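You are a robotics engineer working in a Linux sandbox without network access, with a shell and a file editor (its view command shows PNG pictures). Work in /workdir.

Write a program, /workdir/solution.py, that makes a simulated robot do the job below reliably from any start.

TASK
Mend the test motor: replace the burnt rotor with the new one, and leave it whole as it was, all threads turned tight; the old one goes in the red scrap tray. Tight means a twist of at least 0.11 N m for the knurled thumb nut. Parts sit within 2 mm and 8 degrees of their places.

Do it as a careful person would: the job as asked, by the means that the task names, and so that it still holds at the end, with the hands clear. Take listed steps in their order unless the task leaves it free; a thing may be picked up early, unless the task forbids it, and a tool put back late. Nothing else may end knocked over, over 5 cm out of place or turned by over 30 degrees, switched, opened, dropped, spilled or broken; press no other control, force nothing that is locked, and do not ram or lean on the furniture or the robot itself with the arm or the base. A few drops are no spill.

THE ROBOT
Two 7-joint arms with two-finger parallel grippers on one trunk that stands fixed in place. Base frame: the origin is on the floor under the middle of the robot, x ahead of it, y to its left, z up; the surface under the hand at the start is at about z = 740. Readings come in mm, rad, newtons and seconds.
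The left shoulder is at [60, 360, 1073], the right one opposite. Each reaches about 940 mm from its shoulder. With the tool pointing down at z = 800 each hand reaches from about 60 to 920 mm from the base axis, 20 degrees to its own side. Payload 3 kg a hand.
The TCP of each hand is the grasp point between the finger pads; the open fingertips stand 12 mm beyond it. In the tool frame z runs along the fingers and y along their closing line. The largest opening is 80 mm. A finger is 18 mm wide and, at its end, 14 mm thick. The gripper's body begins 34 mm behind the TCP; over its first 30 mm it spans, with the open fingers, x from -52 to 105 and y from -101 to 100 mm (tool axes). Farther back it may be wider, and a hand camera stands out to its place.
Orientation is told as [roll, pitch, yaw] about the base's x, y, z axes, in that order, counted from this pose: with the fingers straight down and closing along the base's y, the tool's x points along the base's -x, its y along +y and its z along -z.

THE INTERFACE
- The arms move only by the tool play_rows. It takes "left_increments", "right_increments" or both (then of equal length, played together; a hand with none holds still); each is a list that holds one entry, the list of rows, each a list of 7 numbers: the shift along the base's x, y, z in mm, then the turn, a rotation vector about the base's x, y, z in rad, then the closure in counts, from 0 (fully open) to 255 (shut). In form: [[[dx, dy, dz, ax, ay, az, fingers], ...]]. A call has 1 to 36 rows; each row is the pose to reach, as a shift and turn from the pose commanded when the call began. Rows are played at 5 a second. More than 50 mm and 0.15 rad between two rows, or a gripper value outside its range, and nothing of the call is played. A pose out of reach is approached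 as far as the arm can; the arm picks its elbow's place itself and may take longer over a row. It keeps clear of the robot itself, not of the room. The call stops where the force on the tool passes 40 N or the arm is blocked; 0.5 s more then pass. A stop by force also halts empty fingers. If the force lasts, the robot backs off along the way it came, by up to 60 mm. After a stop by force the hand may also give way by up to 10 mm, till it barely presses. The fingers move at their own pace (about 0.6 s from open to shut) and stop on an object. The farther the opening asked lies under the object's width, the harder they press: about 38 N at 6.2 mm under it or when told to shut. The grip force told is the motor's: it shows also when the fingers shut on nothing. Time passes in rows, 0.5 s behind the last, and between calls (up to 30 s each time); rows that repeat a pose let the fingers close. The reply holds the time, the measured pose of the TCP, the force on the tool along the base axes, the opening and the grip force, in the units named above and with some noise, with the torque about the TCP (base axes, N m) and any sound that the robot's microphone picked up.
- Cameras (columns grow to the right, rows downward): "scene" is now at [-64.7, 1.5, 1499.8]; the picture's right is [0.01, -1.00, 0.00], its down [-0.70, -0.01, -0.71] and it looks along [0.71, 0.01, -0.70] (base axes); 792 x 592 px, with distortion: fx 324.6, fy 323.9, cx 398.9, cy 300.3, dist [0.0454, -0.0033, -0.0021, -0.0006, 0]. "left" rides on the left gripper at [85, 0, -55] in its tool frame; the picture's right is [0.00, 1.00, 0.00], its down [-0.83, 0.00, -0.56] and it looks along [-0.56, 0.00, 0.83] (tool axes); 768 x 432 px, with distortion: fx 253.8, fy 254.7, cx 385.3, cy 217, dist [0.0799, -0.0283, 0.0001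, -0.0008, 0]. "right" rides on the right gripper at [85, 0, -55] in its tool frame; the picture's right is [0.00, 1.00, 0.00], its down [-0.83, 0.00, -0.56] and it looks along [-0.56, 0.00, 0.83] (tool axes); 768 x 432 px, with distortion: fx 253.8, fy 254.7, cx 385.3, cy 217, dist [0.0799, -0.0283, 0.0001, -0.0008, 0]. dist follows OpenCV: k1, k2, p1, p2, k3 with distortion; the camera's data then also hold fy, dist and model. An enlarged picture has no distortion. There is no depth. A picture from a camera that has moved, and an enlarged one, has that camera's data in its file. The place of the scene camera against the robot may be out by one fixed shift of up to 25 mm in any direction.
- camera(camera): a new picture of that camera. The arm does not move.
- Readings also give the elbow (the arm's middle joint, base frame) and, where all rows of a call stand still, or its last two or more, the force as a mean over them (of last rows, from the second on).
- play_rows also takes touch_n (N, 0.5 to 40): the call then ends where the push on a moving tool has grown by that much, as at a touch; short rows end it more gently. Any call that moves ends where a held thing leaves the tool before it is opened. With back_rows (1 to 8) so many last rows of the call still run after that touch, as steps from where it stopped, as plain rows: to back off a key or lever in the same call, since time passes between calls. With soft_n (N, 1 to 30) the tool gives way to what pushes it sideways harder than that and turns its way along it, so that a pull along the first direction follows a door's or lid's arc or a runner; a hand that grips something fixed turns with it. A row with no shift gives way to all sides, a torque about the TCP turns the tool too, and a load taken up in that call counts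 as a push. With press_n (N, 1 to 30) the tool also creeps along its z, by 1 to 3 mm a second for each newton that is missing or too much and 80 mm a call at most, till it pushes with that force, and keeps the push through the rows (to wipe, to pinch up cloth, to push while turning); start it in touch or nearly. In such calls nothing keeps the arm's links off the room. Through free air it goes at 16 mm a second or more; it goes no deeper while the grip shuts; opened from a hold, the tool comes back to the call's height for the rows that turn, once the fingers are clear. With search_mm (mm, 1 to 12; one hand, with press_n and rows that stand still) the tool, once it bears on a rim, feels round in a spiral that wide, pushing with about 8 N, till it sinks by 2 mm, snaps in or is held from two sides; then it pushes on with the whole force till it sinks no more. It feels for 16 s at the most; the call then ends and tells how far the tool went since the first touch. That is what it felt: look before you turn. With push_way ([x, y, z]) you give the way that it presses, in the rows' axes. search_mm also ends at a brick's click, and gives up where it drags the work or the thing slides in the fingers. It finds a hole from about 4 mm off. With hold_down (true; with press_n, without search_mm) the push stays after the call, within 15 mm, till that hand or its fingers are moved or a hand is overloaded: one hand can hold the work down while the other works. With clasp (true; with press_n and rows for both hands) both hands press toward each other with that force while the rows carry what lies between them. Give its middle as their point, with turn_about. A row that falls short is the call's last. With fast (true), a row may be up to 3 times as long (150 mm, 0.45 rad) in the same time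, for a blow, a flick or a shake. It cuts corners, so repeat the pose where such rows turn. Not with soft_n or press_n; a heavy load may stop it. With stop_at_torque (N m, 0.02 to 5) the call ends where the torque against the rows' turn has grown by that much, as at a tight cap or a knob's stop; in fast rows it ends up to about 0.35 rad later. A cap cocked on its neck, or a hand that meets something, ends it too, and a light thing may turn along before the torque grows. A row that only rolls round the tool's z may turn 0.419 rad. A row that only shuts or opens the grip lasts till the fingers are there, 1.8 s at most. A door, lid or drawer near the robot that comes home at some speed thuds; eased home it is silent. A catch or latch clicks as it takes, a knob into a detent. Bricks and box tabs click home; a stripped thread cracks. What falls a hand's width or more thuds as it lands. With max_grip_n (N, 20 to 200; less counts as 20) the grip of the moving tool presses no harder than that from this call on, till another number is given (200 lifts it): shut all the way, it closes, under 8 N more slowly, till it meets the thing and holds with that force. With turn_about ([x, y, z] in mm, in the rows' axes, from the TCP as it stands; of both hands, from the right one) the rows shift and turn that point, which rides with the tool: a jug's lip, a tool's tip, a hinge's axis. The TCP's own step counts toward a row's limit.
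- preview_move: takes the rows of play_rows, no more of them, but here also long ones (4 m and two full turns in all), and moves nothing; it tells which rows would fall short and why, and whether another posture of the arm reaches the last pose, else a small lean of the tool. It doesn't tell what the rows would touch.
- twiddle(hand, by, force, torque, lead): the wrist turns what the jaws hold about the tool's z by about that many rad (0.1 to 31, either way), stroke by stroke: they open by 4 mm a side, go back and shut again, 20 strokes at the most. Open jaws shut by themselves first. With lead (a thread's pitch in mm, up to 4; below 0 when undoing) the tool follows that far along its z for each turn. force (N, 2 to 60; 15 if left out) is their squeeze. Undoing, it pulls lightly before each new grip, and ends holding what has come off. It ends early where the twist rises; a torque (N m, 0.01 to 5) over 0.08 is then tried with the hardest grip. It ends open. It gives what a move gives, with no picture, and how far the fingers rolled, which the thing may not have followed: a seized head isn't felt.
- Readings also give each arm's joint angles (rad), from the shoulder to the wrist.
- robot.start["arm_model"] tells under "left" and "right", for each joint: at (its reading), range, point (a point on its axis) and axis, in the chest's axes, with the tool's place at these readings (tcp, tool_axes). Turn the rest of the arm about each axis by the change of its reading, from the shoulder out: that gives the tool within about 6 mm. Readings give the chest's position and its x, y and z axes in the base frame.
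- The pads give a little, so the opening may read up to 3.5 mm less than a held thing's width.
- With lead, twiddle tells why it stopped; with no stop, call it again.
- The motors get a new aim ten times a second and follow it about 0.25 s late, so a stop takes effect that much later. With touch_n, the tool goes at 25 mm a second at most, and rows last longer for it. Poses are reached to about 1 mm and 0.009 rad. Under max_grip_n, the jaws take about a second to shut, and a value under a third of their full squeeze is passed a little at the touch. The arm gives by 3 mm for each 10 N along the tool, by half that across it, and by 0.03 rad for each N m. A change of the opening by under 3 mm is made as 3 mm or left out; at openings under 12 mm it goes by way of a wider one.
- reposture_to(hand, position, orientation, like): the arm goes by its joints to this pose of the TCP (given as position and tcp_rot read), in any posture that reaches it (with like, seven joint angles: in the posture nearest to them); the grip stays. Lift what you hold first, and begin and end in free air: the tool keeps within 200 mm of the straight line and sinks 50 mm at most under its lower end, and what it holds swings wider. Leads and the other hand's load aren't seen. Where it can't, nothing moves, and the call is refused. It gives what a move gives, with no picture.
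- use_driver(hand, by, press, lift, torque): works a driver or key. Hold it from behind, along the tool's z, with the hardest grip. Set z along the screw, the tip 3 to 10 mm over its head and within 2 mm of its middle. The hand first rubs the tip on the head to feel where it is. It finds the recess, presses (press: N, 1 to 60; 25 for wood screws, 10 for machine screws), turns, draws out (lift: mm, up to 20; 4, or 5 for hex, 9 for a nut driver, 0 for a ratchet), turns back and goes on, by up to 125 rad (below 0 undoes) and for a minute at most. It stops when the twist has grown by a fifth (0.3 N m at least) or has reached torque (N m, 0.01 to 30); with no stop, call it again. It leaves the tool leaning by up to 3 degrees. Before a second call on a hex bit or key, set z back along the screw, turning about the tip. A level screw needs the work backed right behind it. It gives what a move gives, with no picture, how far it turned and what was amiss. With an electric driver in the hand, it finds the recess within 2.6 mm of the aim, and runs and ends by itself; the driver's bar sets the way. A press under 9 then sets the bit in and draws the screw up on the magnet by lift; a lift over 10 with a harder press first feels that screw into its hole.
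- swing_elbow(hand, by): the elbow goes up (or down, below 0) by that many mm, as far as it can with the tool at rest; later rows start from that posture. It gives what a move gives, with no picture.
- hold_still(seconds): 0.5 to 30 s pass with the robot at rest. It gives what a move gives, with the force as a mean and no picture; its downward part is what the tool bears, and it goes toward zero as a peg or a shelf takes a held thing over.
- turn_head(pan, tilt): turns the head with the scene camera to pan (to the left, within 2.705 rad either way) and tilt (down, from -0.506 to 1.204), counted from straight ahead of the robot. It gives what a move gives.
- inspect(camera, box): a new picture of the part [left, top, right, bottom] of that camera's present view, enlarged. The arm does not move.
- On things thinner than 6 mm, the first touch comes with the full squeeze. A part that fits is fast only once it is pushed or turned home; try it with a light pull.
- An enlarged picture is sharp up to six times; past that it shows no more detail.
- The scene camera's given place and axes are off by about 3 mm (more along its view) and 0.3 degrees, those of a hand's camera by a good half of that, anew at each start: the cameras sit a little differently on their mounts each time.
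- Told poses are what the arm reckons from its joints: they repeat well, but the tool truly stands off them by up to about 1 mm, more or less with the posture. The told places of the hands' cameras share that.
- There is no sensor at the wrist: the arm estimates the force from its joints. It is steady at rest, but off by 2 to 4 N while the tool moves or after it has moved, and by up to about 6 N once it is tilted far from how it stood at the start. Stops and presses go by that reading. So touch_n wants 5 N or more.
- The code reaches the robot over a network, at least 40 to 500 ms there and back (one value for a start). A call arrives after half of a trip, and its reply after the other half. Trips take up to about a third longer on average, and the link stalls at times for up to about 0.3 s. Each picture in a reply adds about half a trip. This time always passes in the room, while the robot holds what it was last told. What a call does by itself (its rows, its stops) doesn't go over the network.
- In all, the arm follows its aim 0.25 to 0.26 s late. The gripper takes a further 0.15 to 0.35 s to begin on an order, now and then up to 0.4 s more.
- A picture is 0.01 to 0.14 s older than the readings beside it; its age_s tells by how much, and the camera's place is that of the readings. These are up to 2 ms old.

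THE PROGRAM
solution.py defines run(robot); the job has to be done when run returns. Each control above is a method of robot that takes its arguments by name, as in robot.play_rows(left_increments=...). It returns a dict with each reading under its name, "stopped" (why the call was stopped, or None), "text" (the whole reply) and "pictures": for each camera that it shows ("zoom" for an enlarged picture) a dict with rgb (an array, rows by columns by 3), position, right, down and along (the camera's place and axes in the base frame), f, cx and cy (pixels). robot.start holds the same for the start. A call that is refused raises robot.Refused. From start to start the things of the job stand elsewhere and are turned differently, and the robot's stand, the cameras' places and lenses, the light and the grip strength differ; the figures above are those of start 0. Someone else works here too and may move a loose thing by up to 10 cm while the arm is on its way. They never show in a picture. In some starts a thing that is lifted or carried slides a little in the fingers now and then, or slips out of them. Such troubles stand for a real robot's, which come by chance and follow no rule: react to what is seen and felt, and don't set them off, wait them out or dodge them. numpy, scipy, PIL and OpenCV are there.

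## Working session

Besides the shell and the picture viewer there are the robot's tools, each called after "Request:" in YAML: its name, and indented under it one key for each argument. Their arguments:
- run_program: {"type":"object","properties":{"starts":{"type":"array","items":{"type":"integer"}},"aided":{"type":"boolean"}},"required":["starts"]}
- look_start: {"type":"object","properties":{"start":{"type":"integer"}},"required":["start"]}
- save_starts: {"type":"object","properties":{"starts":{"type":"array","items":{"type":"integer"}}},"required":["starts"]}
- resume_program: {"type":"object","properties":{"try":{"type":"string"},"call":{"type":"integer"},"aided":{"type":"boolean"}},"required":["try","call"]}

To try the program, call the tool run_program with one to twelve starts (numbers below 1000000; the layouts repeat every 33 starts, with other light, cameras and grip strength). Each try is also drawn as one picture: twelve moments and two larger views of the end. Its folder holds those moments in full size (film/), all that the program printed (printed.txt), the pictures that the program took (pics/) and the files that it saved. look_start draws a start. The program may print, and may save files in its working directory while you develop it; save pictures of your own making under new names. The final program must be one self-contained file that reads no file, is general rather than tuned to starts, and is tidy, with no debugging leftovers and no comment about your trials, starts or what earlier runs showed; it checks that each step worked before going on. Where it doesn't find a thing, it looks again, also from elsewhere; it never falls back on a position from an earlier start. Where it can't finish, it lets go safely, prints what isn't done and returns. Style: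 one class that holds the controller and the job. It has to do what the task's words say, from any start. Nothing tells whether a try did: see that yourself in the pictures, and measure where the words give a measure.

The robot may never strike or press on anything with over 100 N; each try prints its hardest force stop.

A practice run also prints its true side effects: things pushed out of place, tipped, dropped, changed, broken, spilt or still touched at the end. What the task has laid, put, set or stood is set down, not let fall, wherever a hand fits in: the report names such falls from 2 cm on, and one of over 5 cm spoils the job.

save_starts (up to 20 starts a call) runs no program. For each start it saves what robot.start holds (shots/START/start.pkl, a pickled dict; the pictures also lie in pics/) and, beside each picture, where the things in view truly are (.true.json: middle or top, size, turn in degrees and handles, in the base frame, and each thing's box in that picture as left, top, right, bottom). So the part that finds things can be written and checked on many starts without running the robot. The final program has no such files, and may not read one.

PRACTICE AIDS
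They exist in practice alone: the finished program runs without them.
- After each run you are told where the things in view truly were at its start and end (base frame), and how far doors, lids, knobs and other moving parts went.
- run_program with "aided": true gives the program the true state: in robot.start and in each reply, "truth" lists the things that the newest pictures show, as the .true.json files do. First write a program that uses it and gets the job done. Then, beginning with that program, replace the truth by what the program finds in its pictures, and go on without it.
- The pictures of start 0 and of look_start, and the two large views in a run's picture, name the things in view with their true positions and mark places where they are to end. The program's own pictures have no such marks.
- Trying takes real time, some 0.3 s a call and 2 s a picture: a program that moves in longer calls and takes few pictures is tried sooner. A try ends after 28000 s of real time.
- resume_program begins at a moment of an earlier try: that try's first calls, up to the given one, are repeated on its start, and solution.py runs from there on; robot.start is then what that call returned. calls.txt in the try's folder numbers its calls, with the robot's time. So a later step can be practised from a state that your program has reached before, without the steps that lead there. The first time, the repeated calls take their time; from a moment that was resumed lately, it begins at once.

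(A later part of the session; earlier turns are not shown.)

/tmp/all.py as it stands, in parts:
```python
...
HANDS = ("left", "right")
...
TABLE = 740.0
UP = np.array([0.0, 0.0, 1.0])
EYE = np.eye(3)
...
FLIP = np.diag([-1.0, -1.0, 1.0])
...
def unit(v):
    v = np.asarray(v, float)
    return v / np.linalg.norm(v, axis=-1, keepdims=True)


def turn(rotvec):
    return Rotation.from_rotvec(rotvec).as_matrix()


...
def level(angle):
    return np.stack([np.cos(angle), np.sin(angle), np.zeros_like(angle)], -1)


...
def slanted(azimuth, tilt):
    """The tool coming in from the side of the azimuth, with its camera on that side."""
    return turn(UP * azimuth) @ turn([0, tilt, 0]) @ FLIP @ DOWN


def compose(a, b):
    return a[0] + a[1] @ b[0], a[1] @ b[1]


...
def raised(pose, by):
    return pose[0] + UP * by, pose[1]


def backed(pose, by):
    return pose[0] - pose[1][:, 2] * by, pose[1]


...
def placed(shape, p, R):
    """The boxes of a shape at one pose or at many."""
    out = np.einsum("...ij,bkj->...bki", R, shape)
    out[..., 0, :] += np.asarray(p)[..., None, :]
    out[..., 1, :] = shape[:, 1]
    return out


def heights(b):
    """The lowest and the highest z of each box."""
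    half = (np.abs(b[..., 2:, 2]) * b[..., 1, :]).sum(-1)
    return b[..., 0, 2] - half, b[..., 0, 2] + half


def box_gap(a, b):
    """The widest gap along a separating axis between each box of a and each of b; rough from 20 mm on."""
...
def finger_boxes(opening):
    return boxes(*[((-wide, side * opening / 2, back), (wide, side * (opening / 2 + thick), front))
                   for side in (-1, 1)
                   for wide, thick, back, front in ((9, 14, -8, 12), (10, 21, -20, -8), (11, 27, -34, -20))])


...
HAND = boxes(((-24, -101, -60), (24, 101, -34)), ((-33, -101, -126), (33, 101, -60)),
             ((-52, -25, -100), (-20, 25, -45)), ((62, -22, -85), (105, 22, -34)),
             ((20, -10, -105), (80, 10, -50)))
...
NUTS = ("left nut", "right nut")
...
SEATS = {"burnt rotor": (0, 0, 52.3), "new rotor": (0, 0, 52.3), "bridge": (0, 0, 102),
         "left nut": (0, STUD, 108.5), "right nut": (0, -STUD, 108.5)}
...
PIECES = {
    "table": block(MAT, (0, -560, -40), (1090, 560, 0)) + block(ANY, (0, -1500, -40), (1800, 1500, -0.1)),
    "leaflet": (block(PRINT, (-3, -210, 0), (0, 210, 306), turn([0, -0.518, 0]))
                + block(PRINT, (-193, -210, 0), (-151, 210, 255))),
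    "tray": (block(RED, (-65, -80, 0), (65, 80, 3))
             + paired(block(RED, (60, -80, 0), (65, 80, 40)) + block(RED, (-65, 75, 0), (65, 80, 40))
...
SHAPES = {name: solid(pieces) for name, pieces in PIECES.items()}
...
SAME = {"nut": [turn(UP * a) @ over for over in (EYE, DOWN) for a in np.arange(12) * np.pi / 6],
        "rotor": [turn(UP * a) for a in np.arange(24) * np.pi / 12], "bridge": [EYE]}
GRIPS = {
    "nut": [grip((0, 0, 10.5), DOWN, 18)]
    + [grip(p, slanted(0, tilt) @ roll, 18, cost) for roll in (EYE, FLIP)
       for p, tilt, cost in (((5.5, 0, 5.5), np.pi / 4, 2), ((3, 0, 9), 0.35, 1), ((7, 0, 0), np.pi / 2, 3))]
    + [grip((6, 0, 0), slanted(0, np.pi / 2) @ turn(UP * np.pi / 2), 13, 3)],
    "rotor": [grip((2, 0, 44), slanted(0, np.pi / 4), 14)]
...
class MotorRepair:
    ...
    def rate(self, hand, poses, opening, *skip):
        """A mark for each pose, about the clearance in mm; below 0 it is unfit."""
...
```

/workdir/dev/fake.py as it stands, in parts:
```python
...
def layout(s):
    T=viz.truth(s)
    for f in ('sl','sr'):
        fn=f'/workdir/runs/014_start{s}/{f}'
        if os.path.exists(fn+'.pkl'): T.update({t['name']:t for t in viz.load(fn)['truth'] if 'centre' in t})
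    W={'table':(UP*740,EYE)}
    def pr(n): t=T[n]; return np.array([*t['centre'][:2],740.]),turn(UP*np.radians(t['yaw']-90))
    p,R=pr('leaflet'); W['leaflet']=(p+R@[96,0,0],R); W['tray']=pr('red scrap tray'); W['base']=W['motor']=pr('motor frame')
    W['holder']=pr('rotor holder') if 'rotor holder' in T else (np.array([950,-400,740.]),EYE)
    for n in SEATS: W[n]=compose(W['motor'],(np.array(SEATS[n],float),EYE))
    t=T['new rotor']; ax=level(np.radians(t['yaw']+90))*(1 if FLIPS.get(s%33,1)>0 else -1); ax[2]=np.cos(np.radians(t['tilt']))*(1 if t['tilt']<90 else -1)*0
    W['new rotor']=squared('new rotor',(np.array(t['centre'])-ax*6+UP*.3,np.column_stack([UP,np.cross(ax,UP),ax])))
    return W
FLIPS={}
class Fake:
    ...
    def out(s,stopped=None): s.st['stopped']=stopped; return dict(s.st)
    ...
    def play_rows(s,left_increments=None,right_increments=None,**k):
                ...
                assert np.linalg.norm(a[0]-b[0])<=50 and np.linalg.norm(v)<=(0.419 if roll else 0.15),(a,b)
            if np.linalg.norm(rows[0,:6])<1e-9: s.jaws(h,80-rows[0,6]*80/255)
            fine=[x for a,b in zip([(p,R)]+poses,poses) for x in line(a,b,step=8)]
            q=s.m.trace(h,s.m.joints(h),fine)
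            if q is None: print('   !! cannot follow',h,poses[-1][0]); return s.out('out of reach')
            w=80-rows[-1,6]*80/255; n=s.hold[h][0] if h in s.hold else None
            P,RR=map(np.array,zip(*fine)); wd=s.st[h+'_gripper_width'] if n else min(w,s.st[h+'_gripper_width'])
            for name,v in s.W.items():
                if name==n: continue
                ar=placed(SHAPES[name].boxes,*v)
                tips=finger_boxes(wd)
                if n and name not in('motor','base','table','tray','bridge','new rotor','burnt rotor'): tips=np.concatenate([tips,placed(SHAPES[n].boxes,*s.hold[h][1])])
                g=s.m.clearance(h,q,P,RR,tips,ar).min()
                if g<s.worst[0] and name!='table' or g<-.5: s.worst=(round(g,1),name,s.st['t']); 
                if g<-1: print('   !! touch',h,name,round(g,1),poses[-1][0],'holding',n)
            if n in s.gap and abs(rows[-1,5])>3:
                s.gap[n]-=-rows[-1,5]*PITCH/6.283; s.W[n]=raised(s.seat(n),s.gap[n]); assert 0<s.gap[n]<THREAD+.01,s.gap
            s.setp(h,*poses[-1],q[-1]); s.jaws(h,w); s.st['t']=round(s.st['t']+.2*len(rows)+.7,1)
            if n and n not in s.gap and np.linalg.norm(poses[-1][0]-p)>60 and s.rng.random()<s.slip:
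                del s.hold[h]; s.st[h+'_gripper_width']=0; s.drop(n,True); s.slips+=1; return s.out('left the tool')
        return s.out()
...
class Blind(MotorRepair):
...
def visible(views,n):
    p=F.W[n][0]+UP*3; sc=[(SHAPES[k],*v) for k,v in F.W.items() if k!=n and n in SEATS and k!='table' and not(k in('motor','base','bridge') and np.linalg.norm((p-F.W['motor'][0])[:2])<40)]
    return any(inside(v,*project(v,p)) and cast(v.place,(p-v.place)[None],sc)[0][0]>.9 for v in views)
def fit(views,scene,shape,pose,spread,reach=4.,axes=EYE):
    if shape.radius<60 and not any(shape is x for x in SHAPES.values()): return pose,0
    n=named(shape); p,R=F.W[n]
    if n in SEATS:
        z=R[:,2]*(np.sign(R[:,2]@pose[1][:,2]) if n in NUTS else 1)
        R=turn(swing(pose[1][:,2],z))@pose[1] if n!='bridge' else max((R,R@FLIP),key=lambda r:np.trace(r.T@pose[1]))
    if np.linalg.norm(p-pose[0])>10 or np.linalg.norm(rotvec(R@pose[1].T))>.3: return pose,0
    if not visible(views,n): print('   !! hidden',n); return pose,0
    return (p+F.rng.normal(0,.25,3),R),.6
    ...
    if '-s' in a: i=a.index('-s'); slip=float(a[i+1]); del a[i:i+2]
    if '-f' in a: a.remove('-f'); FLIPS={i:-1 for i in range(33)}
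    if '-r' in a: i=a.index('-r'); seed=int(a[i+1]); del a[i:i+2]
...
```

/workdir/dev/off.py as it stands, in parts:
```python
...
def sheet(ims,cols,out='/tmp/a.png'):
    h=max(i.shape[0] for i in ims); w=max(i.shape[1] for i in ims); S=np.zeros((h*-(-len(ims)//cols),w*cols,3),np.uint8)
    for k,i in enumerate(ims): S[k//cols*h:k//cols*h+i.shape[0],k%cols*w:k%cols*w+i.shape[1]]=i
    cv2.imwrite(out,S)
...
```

```bash
cd /workdir/dev; python - <<'E'
s=open('fake.py').read()
s=s.replace("ax=level(np.radians(t['yaw']+90))*(1 if FLIPS.get(s%33,1)>0 else -1); ax[2]=np.cos(np.radians(t['tilt']))*(1 if t['tilt']<90 else -1)*0",
"ax=level(np.radians(t['yaw']+90)); ax[2]=np.sin(np.radians(t['tilt']-90)); ax=unit(ax)*(1 if s%33 in (0,9,20,31,32) else -1)*FLIPS")
s=s.replace("FLIPS={}","FLIPS=1").replace("FLIPS={i:-1 for i in range(33)}","FLIPS=-1")
s=s.replace("if not visible(views,n): print","if n!='motor' and not visible(views,n): print")
s=s.replace("s.worst=(round(g,1),name,s.st['t']); ","s.worst=(float(round(g,1)),name,float(s.st['t']))")
s=s.replace("if name==n: continue","if name==n or name in SEATS and np.linalg.norm(v[0]-P[-1])<12: continue")
open('fake.py','w').write(s)
E
cat > /tmp/d1.py <<'E'
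import sys; sys.path.insert(0,'/workdir/dev')
import fake; from fake import *
for s in map(int,sys.argv[1:] or range(33)):
  F=fake.F=Fake(s,0,0); m=Blind(F); m.things=dict(F.W)
  for n in ('bridge',*NUTS,'burnt rotor'): del m.things[n]
  name='new rotor'; p,R=m.things[name]; out=[]
  for h in HANDS:
    c=[]
    for i,g in enumerate(GRIPS['rotor']):
      for j,S in enumerate(SAME['rotor']):
        tool=compose((p,R@S),g.pose)
        if tool[1][2,2]>-.54: continue
        rise=max(TABLE+1.5-heights(placed(finger_boxes(g.opening),*tool))[0].min(),0)
        if rise<9: c.append((raised(tool,rise),i,j,g,rise))
    for t,i,j,g,rise in c:
        mk=m.rate(h,[backed(t,b) for b in (0,25,50)],g.opening,name).min()
        out.append((mk,h,i,j,g,rise,t))
  out.sort(key=lambda o:-(min(o[0],12)-o[4].cost*.3))
  mk,h,i,j,g,rise,t=out[0]; lim={}
  for n,v in m.things.items():
      if n!=name:
          ar=placed(SHAPES[n].boxes,*v); lim[n]=(round(box_gap(placed(HAND,*t),ar).min()),round(box_gap(placed(finger_boxes(g.opening),*t),ar).min()))
  print(s,p.round(),R[:,2].round(1),'best %.1f %s g%d a%d cost %.1f rise %.1f'%(mk,h,i,j,g.cost,rise),'work %.1f'%max([o[0] for o in out if o[2]==0]+[-99]),{n:v for n,v in lim.items() if min(v)<10 and n!='table'} if mk<6 else '')
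E
export OMP_NUM_THREADS=1 OPENBLAS_NUM_THREADS=1; (python /tmp/d1.py $(seq 0 16) > /tmp/f1.txt 2>&1 &); python /tmp/d1.py $(seq 17 32) > /tmp/f2.txt 2>&1; sleep 10; cat /tmp/f1.txt /tmp/f2.txt
```

```text
0 [624. -67. 754.] [-0.5  0.9  0. ] best 7.5 right g2 a1 cost 1.0 rise 7.6 work -33.6 
1 [ 688. -224.  754.] [-0.6 -0.8 -0. ] best 11.5 right g2 a23 cost 1.0 rise 7.6 work -3.6 
2 [ 758. -126.  756.] [-1.  -0.2 -0.1] best 11.5 right g41 a23 cost 3.6 rise 8.7 work -6.9 
3 [ 648. -164.  754.] [ 0.2  1.  -0. ] best 7.1 right g1 a1 cost 1.0 rise 7.6 work -9.0 
4 [ 646. -123.  754.] [-1.   0.3 -0. ] best 8.2 right g11 a0 cost 2.3 rise 0.0 work -40.9 
5 [622.  55. 754.] [ 0.8  0.6 -0. ] best 0.1 left g11 a1 cost 2.3 rise 8.6 work -36.6 {'leaflet': (0, 23)}
6 [683. -62. 754.] [ 1.  -0.3 -0. ] best 5.4 right g2 a1 cost 1.0 rise 7.6 work -99.0 {}
7 [ 685. -215.  754.] [ 0.7  0.7 -0. ] best 11.5 right g1 a1 cost 1.0 rise 7.6 work -99.0 
8 [643. -19. 754.] [-0.8 -0.6 -0. ] best 3.4 left g2 a0 cost 1.0 rise 0.0 work -26.4 {'base': (32, 6), 'motor': (3, 25)}
9 [761.  44. 754.] [-0.8  0.5  0. ] best -2.2 left g42 a0 cost 3.6 rise 0.0 work -14.7 {'tray': (8, -2)}
10 [ 880. -133.  754.] [ 1.   0.3 -0. ] best 7.9 right g4 a0 cost 2.4 rise 1.6 work -99.0 
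11 [ 884. -169.  754.] [ 0.2  1.  -0. ] best 4.0 right g48 a0 cost 6.4 rise 2.2 work -99.0 {}
12 [ 870. -157.  754.] [-0.1 -1.  -0. ] best 8.6 right g49 a0 cost 6.4 rise 2.2 work 2.0 
13 [814.  -5. 754.] [-0.7 -0.7 -0. ] best -2.1 left g11 a1 cost 2.3 rise 8.6 work -34.9 {'tray': (-2, 35)}
14 [792.  82. 756.] [-1.   0.1  0.1] best 0.4 left g42 a1 cost 3.6 rise 8.6 work -28.6 {'motor': (0, 11)}
15 [706.  79. 754.] [ 0.1  1.  -0. ] best -6.5 left g29 a0 cost 5.1 rise 2.2 work -18.5 {'leaflet': (-2, 22), 'tray': (-1, 44), 'base': (16, -6), 'motor': (-6, 5)}
16 [685.  43. 754.] [ 0.9  0.5 -0. ] best 4.1 left g22 a0 cost 2.3 rise 0.0 work -99.0 {'tray': (8, 25), 'motor': (5, 38)}
17 [812. -53. 754.] [ 0.8 -0.6 -0. ] best -3.0 right g33 a0 cost 5.0 rise 1.6 work -99.0 {'tray': (0, 15), 'base': (4, 21), 'motor': (-3, 37)}
18 [ 672. -183.  754.] [ 0.6  0.8 -0. ] best 11.5 right g1 a1 cost 1.0 rise 7.6 work -9.5 
19 [830.  15. 754.] [-0.8 -0.6 -0. ] best -6.5 left g45 a0 cost 5.0 rise 1.6 work -28.0 {'motor': (5, 56)}
20 [758.  48. 754.] [1.  0.3 0. ] best -8.4 left g43 a0 cost 5.0 rise 1.6 work -99.0 {'leaflet': (8, 82), 'tray': (0, -8), 'motor': (0, 24)}
21 [ 632. -115.  754.] [ 0.5 -0.9 -0. ] best -5.3 left g11 a23 cost 2.3 rise 8.6 work -26.2 {'base': (15, 9), 'motor': (-5, 14)}
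22 [650.  10. 754.] [ 0.1  1.  -0. ] best 0.9 left g21 a1 cost 2.3 rise 8.6 work -38.0 {'leaflet': (1, 15), 'base': (21, 9), 'motor': (1, 28)}
23 [ 649. -131.  754.] [-1.  -0.2 -0. ] best 11.5 right g21 a23 cost 2.3 rise 8.6 work -42.0 
24 [ 624. -129.  754.] [-1.   0.2 -0. ] best 11.5 right g4 a0 cost 2.4 rise 1.6 work -28.0 
25 [ 917. -156.  754.] [-0.8 -0.6 -0. ] best 3.5 right g0 a23 cost 0.0 rise 6.6 work 3.5 {}
26 [ 838. -236.  754.] [-0.8  0.7 -0. ] best 11.5 right g11 a23 cost 2.3 rise 8.6 work -16.1 
27 [ 837. -134.  754.] [-0.9 -0.3 -0. ] best 5.1 right g5 a0 cost 2.4 rise 1.6 work -99.0 {'motor': (5, 55)}
28 [ 644. -289.  754.] [-0.1 -1.  -0. ] best 11.4 right g1 a23 cost 1.0 rise 7.6 work 3.5 
29 [ 706. -262.  756.] [-1.  -0.  -0.1] best 11.5 right g21 a23 cost 2.3 rise 7.4 work -43.2 
30 [ 689. -128.  754.] [ 0.9 -0.4 -0. ] best 11.5 right g45 a0 cost 5.0 rise 1.6 work -99.0 
31 [641.  35. 754.] [ 0.8 -0.6 -0. ] best -3.0 right g2 a1 cost 1.0 rise 7.6 work -32.0 {'leaflet': (1, 38), 'motor': (-3, 21)}
32 [784.  95. 754.] [0.9 0.5 0. ] best -5.8 left g32 a0 cost 3.6 rise 0.0 work -99.0 {'tray': (8, -6)}
```

```bash
cd /workdir/dev; cat > /tmp/d4.py <<'E'
import sys; sys.path.insert(0,'/workdir/dev')
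import fake; from fake import *
a=sys.argv[1:]
if '-f' in a: a.remove('-f'); fake.FLIPS=-1
for s in map(int,a):
  F=fake.F=Fake(s,0,0); m=Blind(F); m.things=dict(F.W)
  for n in ('bridge',*NUTS,'burnt rotor'): del m.things[n]
  name='new rotor'; p,R=m.things[name]; out=[]
  for h in HANDS:
    for z,w in ((0,28),(10,28),(-10,28),(36,14),(43,14),(-35,10)):
     for skew in (0,.26,-.26,.52,-.52):
      op=w/np.cos(skew)+18*abs(np.tan(skew))+8; c=[]
      for tilt in (0,.26,-.26,.52,-.52,.78,-.78):
       for ro in (0,.13,-.13,.26,-.26,.4,-.4,.52,-.52):
        for fl in (0,1):
         tool=compose((p,R@turn(UP*ro)),(UP*z,turn([skew,0,0])@slanted(0,np.pi/2+tilt)@(FLIP if fl else EYE)))
         rise=max(TABLE+1.5-heights(placed(finger_boxes(op),*tool))[0].min(),0)/-tool[1][2,2]
         if rise<9 and tool[1][2,2]<-.54: c.append((backed(tool,rise),tilt,ro,fl,rise))
      mk=m.rate(h,[backed(t[0],b) for t in c for b in (0,25,50)],op,name).reshape(-1,3).min(1)
      out+=[(k,h[0],z,skew,*t[1:]) for k,t in zip(mk,c)]
  print(s,p.round(),R[:,2].round(1))
  for sk in (0,.3,.6):
      o=max((o for o in out if abs(o[3])<=sk),key=lambda o:min(o[0],12)-abs(o[2])/30-abs(o[4])-abs(o[5]))
      print('     %.1f %s z%d skew %.2f tilt %.2f roll %.2f fl%d rise %.1f'%o,end='')
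      if o[0]>6: break
  print(flush=True)
E
export OMP_NUM_THREADS=1 OPENBLAS_NUM_THREADS=1; (python /tmp/d4.py 5 8 9 11 13 14 15 16 > /tmp/f1.txt 2>&1 &); python /tmp/d4.py 17 19 20 21 22 25 31 32 > /tmp/f2.txt 2>&1; sleep 15; cat /tmp/f1.txt /tmp/f2.txt
```

```text
5 [622.  55. 754.] [ 0.8  0.6 -0. ]
     1.2 l z-10 skew 0.00 tilt -0.26 roll 0.13 fl0 rise 5.4     3.9 l z10 skew 0.26 tilt 0.00 roll 0.13 fl0 rise 3.8     3.9 l z10 skew 0.26 tilt 0.00 roll 0.13 fl0 rise 3.8
8 [643. -19. 754.] [-0.8 -0.6 -0. ]
     3.4 l z0 skew 0.00 tilt 0.00 roll 0.00 fl1 rise 0.0     7.3 l z10 skew 0.26 tilt 0.00 roll -0.13 fl1 rise 3.8
9 [761.  44. 754.] [-0.8  0.5  0. ]
     -4.7 l z-35 skew 0.00 tilt -0.26 roll 0.26 fl0 rise 7.0     -3.6 l z43 skew 0.26 tilt 0.00 roll 0.00 fl0 rise 0.0     6.4 l z-10 skew -0.52 tilt 0.00 roll 0.00 fl1 rise 0.0
11 [ 884. -169.  754.] [ 0.2  1.  -0. ]
     11.1 r z-35 skew 0.00 tilt 0.52 roll -0.26 fl1 rise 8.9
13 [814.  -5. 754.] [-0.7 -0.7 -0. ]
     1.5 r z0 skew 0.00 tilt -0.26 roll 0.00 fl0 rise 1.1     3.5 l z10 skew 0.26 tilt 0.00 roll 0.26 fl0 rise 8.3     3.5 l z10 skew 0.26 tilt 0.00 roll 0.26 fl0 rise 8.3
14 [792.  82. 756.] [-1.   0.1  0.1]
     8.1 l z-35 skew 0.00 tilt -0.26 roll 0.26 fl0 rise 8.6
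15 [706.  79. 754.] [ 0.1  1.  -0. ]
     5.5 l z43 skew 0.00 tilt -0.26 roll 0.13 fl0 rise 4.4     5.5 l z43 skew 0.00 tilt -0.26 roll 0.13 fl0 rise 4.4     5.5 l z43 skew 0.00 tilt -0.26 roll 0.13 fl0 rise 4.4
16 [685.  43. 754.] [ 0.9  0.5 -0. ]
     8.4 r z-35 skew 0.00 tilt 0.00 roll 0.26 fl1 rise 4.9
17 [812. -53. 754.] [ 0.8 -0.6 -0. ]
     4.3 r z43 skew 0.00 tilt 0.00 roll 0.40 fl0 rise 8.7     5.1 r z43 skew 0.26 tilt 0.26 roll 0.13 fl1 rise 4.9     5.5 r z-10 skew 0.52 tilt 0.00 roll 0.13 fl1 rise 4.1
19 [830.  15. 754.] [-0.8 -0.6 -0. ]
     0.1 l z10 skew 0.00 tilt 0.00 roll 0.26 fl0 rise 7.3     3.3 l z10 skew -0.26 tilt 0.00 roll 0.26 fl0 rise 8.3     5.9 r z43 skew -0.52 tilt -0.26 roll -0.26 fl0 rise 7.1
20 [758.  48. 754.] [1.  0.3 0. ]
     -9.5 l z-35 skew 0.00 tilt 0.00 roll -0.13 fl0 rise 2.1     -3.5 r z-35 skew -0.26 tilt 0.26 roll 0.26 fl1 rise 7.0     -2.9 l z-35 skew -0.52 tilt 0.00 roll 0.26 fl0 rise 6.6
21 [ 632. -115.  754.] [ 0.5 -0.9 -0. ]
     5.5 l z-35 skew 0.00 tilt 0.00 roll -0.40 fl0 rise 7.8     5.5 l z-35 skew 0.00 tilt 0.00 roll -0.40 fl0 rise 7.8     5.5 l z-35 skew 0.00 tilt 0.00 roll -0.40 fl0 rise 7.8
22 [650.  10. 754.] [ 0.1  1.  -0. ]
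     1.4 r z-35 skew 0.00 tilt 0.00 roll 0.40 fl0 rise 7.8     1.0 l z-10 skew 0.26 tilt 0.00 roll 0.26 fl1 rise 8.3     6.1 r z-35 skew 0.52 tilt 0.26 roll 0.26 fl1 rise 8.7
25 [ 917. -156.  754.] [-0.8 -0.6 -0. ]
     9.1 r z43 skew 0.00 tilt -0.78 roll -0.13 fl0 rise 7.3
31 [641.  35. 754.] [ 0.8 -0.6 -0. ]
     -1.2 l z-10 skew 0.00 tilt 0.00 roll -0.13 fl0 rise 3.1     1.0 l z-10 skew -0.26 tilt 0.00 roll -0.13 fl0 rise 3.5     1.0 l z-10 skew -0.26 tilt 0.00 roll -0.13 fl0 rise 3.5
32 [784.  95. 754.] [0.9 0.5 0. ]
     -5.7 l z-10 skew 0.00 tilt 0.00 roll 0.00 fl0 rise 0.0     1.9 l z-35 skew 0.26 tilt -0.26 roll 0.13 fl0 rise 4.1     3.7 l z-35 skew 0.52 tilt -0.26 roll 0.13 fl0 rise 4.0
```

```bash
cd /workdir/dev; cat > /tmp/d5.py <<'E'
import sys; sys.path.insert(0,'/workdir/dev')
import fake; from fake import *
from off import sheet
ims=[]
for s in map(int,sys.argv[1:]):
    W=layout(s); c=W['new rotor'][0]; im=np.full((330,330,3),255,np.uint8)
    f=lambda P:(np.c_[165-(P[:,1]-c[1]),165-(P[:,0]-c[0])]).round().astype(np.int32)
    for n,col in (('leaflet',(200,200,200)),('tray',(120,120,255)),('holder',(150,200,150)),('base',(180,220,220)),('motor',(60,60,60)),('new rotor',(0,100,220))):
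        for _,rings,_ in PIECES[n]:
            P=rings.reshape(-1,3)@W[n][1].T+W[n][0]; cv2.fillConvexPoly(im,cv2.convexHull(f(P)),col)
    cv2.putText(im,str(s),(5,20),0,.7,(0,0,0),2); cv2.rectangle(im,(0,0),(329,329),(0,0,0),1); cv2.circle(im,(165,165),101,(255,0,0),1); ims.append(im)
sheet(ims,4)
E
python /tmp/d5.py 5 9 13 15 17 19 20 21 22 31 32 14
python - <<'E'
import cv2,numpy as np
a=cv2.imread('/workdir/runs/011_start0/a4.png'); b=cv2.imread('/workdir/runs/011_start0/a5.png'); print(a.shape)
cv2.imwrite('/tmp/b.png',np.hstack([a,b]))
E
```

```text
(435, 768, 3)
```

View /tmp/a.png

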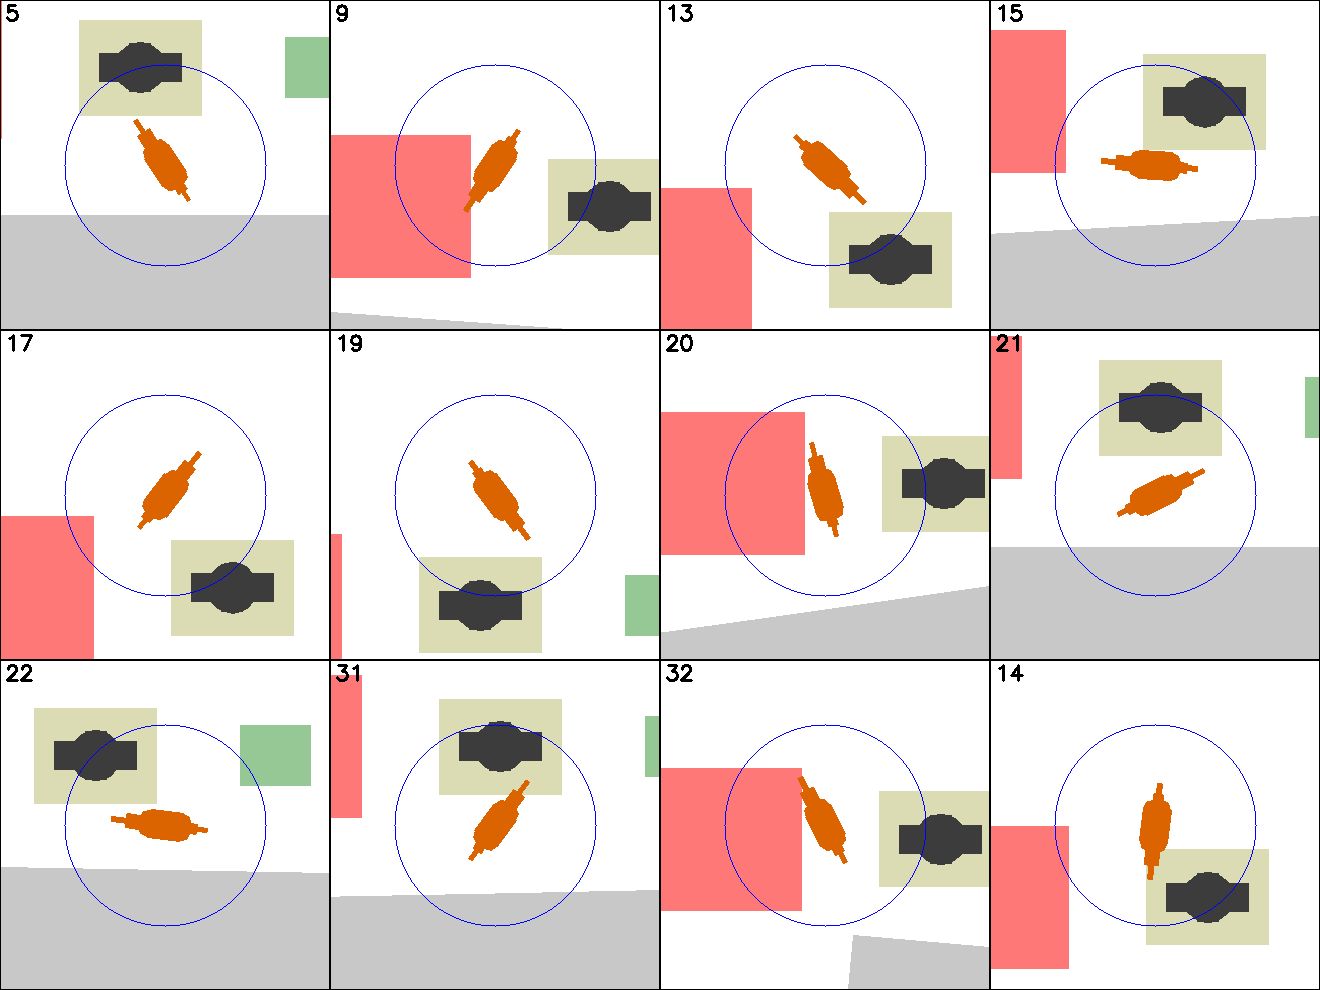

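View /tmp/b.png

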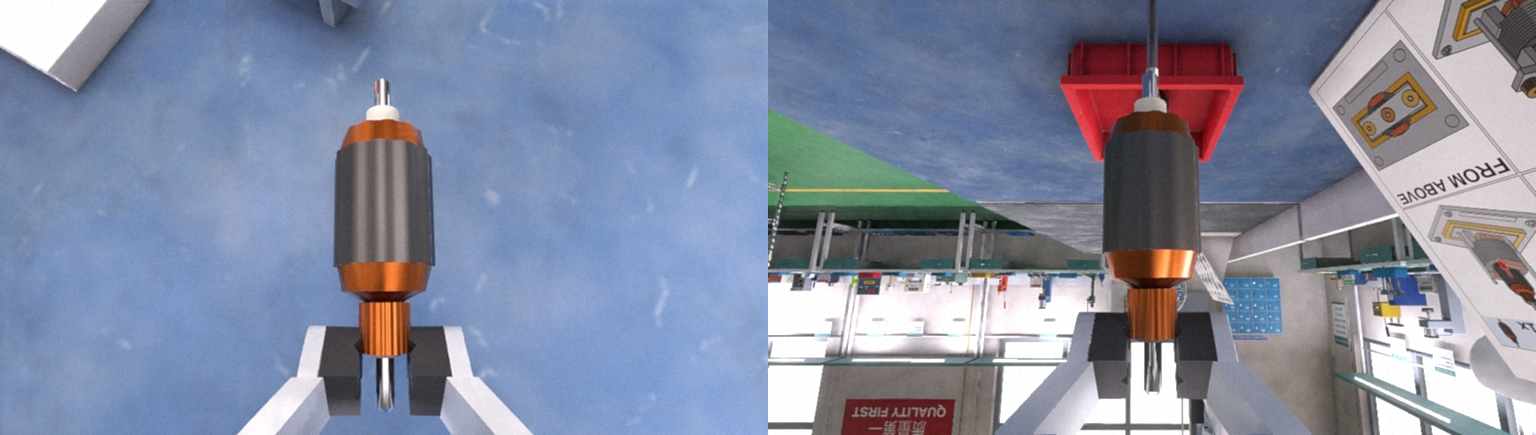

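```bash
cd /workdir/dev; cat > /tmp/d6.py <<'E'
import sys; sys.path.insert(0,'/workdir/dev')
import fake; from fake import *
a=sys.argv[1:]
if '-f' in a: a.remove('-f'); fake.FLIPS=-1
for s in map(int,a):
  F=fake.F=Fake(s,0,0); m=Blind(F); m.things=dict(F.W)
  for n in ('bridge',*NUTS,'burnt rotor'): del m.things[n]
  name='new rotor'; p,R=m.things[name]; out=[]
  for h in HANDS:
     for skew in (0,.2,-.2):
      c=[]
      for ro in np.arange(-6,7)*.13:
        for fl in (1,-1):
         c.append((compose((p,R@turn(UP*ro)),(np.array([19.5,0,.5]),turn([skew,0,0])@slanted(0,np.pi/2)@turn(UP*fl*np.pi/2))),ro,fl))
      mk=m.rate(h,[backed(t[0],b) for t in c for b in (0,25,50)],62,name).reshape(-1,3).min(1)
      out+=[(k,h[0],skew,*t[1:]) for k,t in zip(mk,c)]
  print(s,end=' ')
  for sk in (0,.3):
      o=max((o for o in out if abs(o[2])<=sk),key=lambda o:min(o[0],12)-abs(o[3]))
      print('  %.1f %s skew %.2f roll %.2f fl%d'%o,end='')
      if o[0]>6: break
  print(flush=True)
E
export OMP_NUM_THREADS=1 OPENBLAS_NUM_THREADS=1; python /tmp/d6.py 0 3 5 6 8 9 11 13 14 15 16 17 19 20 21 22 25 27 31 32
```

```text
0   2.6 l skew 0.00 roll 0.00 fl-1  10.8 r skew -0.20 roll 0.13 fl-1
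3   12.1 r skew 0.00 roll 0.00 fl-1
5   -11.0 l skew 0.00 roll 0.00 fl1  -2.2 l skew 0.20 roll 0.00 fl1
6   2.8 l skew 0.00 roll -0.39 fl-1  2.8 l skew 0.00 roll -0.39 fl-1
8   -10.5 r skew 0.00 roll 0.39 fl-1  -6.3 l skew 0.20 roll 0.26 fl1
9   -2.6 l skew 0.00 roll -0.26 fl-1  1.4 l skew 0.20 roll -0.13 fl-1
11   6.7 r skew 0.00 roll -0.39 fl-1
13   -16.4 l skew 0.00 roll 0.26 fl1  -12.8 l skew 0.20 roll 0.39 fl1
14   10.9 l skew 0.00 roll 0.52 fl1
15   -2.6 l skew 0.00 roll 0.13 fl1  -0.9 l skew 0.20 roll 0.00 fl-1
16   5.4 l skew 0.00 roll 0.13 fl1  7.8 l skew 0.20 roll 0.13 fl1
17   -9.1 r skew 0.00 roll 0.52 fl1  7.1 r skew -0.20 roll 0.13 fl1
19   -6.7 l skew 0.00 roll 0.26 fl-1  4.1 l skew 0.20 roll 0.26 fl-1
20   2.6 l skew 0.00 roll 0.13 fl1  8.1 l skew -0.20 roll 0.00 fl1
21   -1.1 l skew 0.00 roll -0.13 fl-1  1.0 l skew 0.20 roll 0.00 fl1
22   1.8 l skew 0.00 roll 0.00 fl-1  7.1 l skew 0.20 roll 0.13 fl-1
25   -99.0 l skew 0.00 roll 0.00 fl1  -99.0 l skew 0.00 roll 0.00 fl1
27   -99.0 l skew 0.00 roll 0.00 fl1  -99.0 l skew 0.00 roll 0.00 fl1
31   -0.3 r skew 0.00 roll 0.26 fl-1  2.0 l skew -0.20 roll 0.13 fl-1
32   -3.1 l skew 0.00 roll 0.13 fl1  2.3 l skew -0.20 roll 0.13 fl1
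```

```bash
cd /workdir/dev; ls /workdir/runs/00[4-8]_start0/*.pkl | head -40; cat e3.py | head -40
```

```text
/workdir/runs/004_start0/a0.pkl
/workdir/runs/005_start0/a0.pkl
/workdir/runs/005_start0/a1.pkl
/workdir/runs/005_start0/a2.pkl
/workdir/runs/005_start0/a3.pkl
/workdir/runs/005_start0/a4.pkl
/workdir/runs/005_start0/a5.pkl
/workdir/runs/005_start0/a6.pkl
/workdir/runs/005_start0/a7.pkl
/workdir/runs/005_start0/a8.pkl
/workdir/runs/006_start0/b0.pkl
/workdir/runs/006_start0/b1.pkl
/workdir/runs/006_start0/b2.pkl
/workdir/runs/006_start0/b3.pkl
/workdir/runs/006_start0/b4.pkl
/workdir/runs/006_start0/p0.pkl
/workdir/runs/006_start0/p1.pkl
/workdir/runs/006_start0/p2.pkl
/workdir/runs/006_start0/p3.pkl
/workdir/runs/006_start0/p4.pkl
/workdir/runs/006_start0/p5.pkl
/workdir/runs/006_start0/p6.pkl
/workdir/runs/006_start0/p7.pkl
/workdir/runs/007_start0/c0.pkl
/workdir/runs/007_start0/c1.pkl
/workdir/runs/007_start0/c2.pkl
/workdir/runs/007_start0/c3.pkl
/workdir/runs/007_start0/c4.pkl
/workdir/runs/007_start0/c5.pkl
/workdir/runs/007_start0/c6.pkl
/workdir/runs/007_start0/c7.pkl
/workdir/runs/007_start0/c8.pkl
/workdir/runs/007_start0/c9.pkl
/workdir/runs/007_start0/d0.pkl
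/workdir/runs/007_start0/d1.pkl
/workdir/runs/007_start0/d2.pkl
/workdir/runs/007_start0/d3.pkl
/workdir/runs/008_start0/e0.pkl
/workdir/runs/008_start0/e1.pkl
/workdir/runs/008_start0/e2.pkl
def run(robot):
    x=X(robot); h='right'
    x.move(h,[720,-200,1080])
    # left hand shows its fingers to the right camera
    x.move('left',[720,100,1100],down(0))
    x.move('left',[720,20,1100],down(0,0,-90))
    x.move(h,[720,-160,1130],down(90,-30))
    x.pic(h,'c0')
    x.zoom(h,'c1',[720,20,1100],110)
    x.move('left',[720,20,1100],Ry(np.radians(50))@down(0,0,-90))
    x.zoom(h,'c2',[720,20,1100],110)
    x.move('left',[720,20,1100],Ry(np.radians(90))@down(0,0,-90),w=20)
    x.zoom(h,'c3',[720,20,1100],60)
    x.move('left',[720,20,1100],down(0,0,-90))
    x.move('left',[720,60,1080],down(0,0,0))
    x.zoom(h,'c4',[720,60,1100],110)
    x.move('left',[720,60,1080],down(-90,0,0))
    x.zoom(h,'c5',[720,60,1100],80)
    x.pic(h,'c6')
    x.move('left',[650,300,1100],down(0,0,0),w=80)
    x.move(h,[720,-153,1000],down(90,0))
    x.look(h,[621,-62,754],260,yaw=28,pitch=20)
    x.zoom(h,'c7',[621,-62,754],70)
    x.move(h,[720,-153,1000],down(0,0))
    x.move(h,[720,-153,880],down(0,0),w=30)
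    x.zoom(h,'c8',[720,-153,850],50)
    x.move(h,[720,-153,858],step=10)
    x.zoom(h,'c9',[720,-153,850],50)
    for i in range(4):
        x.call('twiddle',hand=h,by=-12,lead=-1.0,force=30,torque=0.5); x.show(h); x.sync(h)
        x.zoom(h,'d%d'%i,[720,-153,850],50)
        print([ (t['name'],t['centre'],t['yaw']) for t in x.last['truth'] if 'nut' in t['name']])
        if x.last[h+'_gripper_force']>3: break
```

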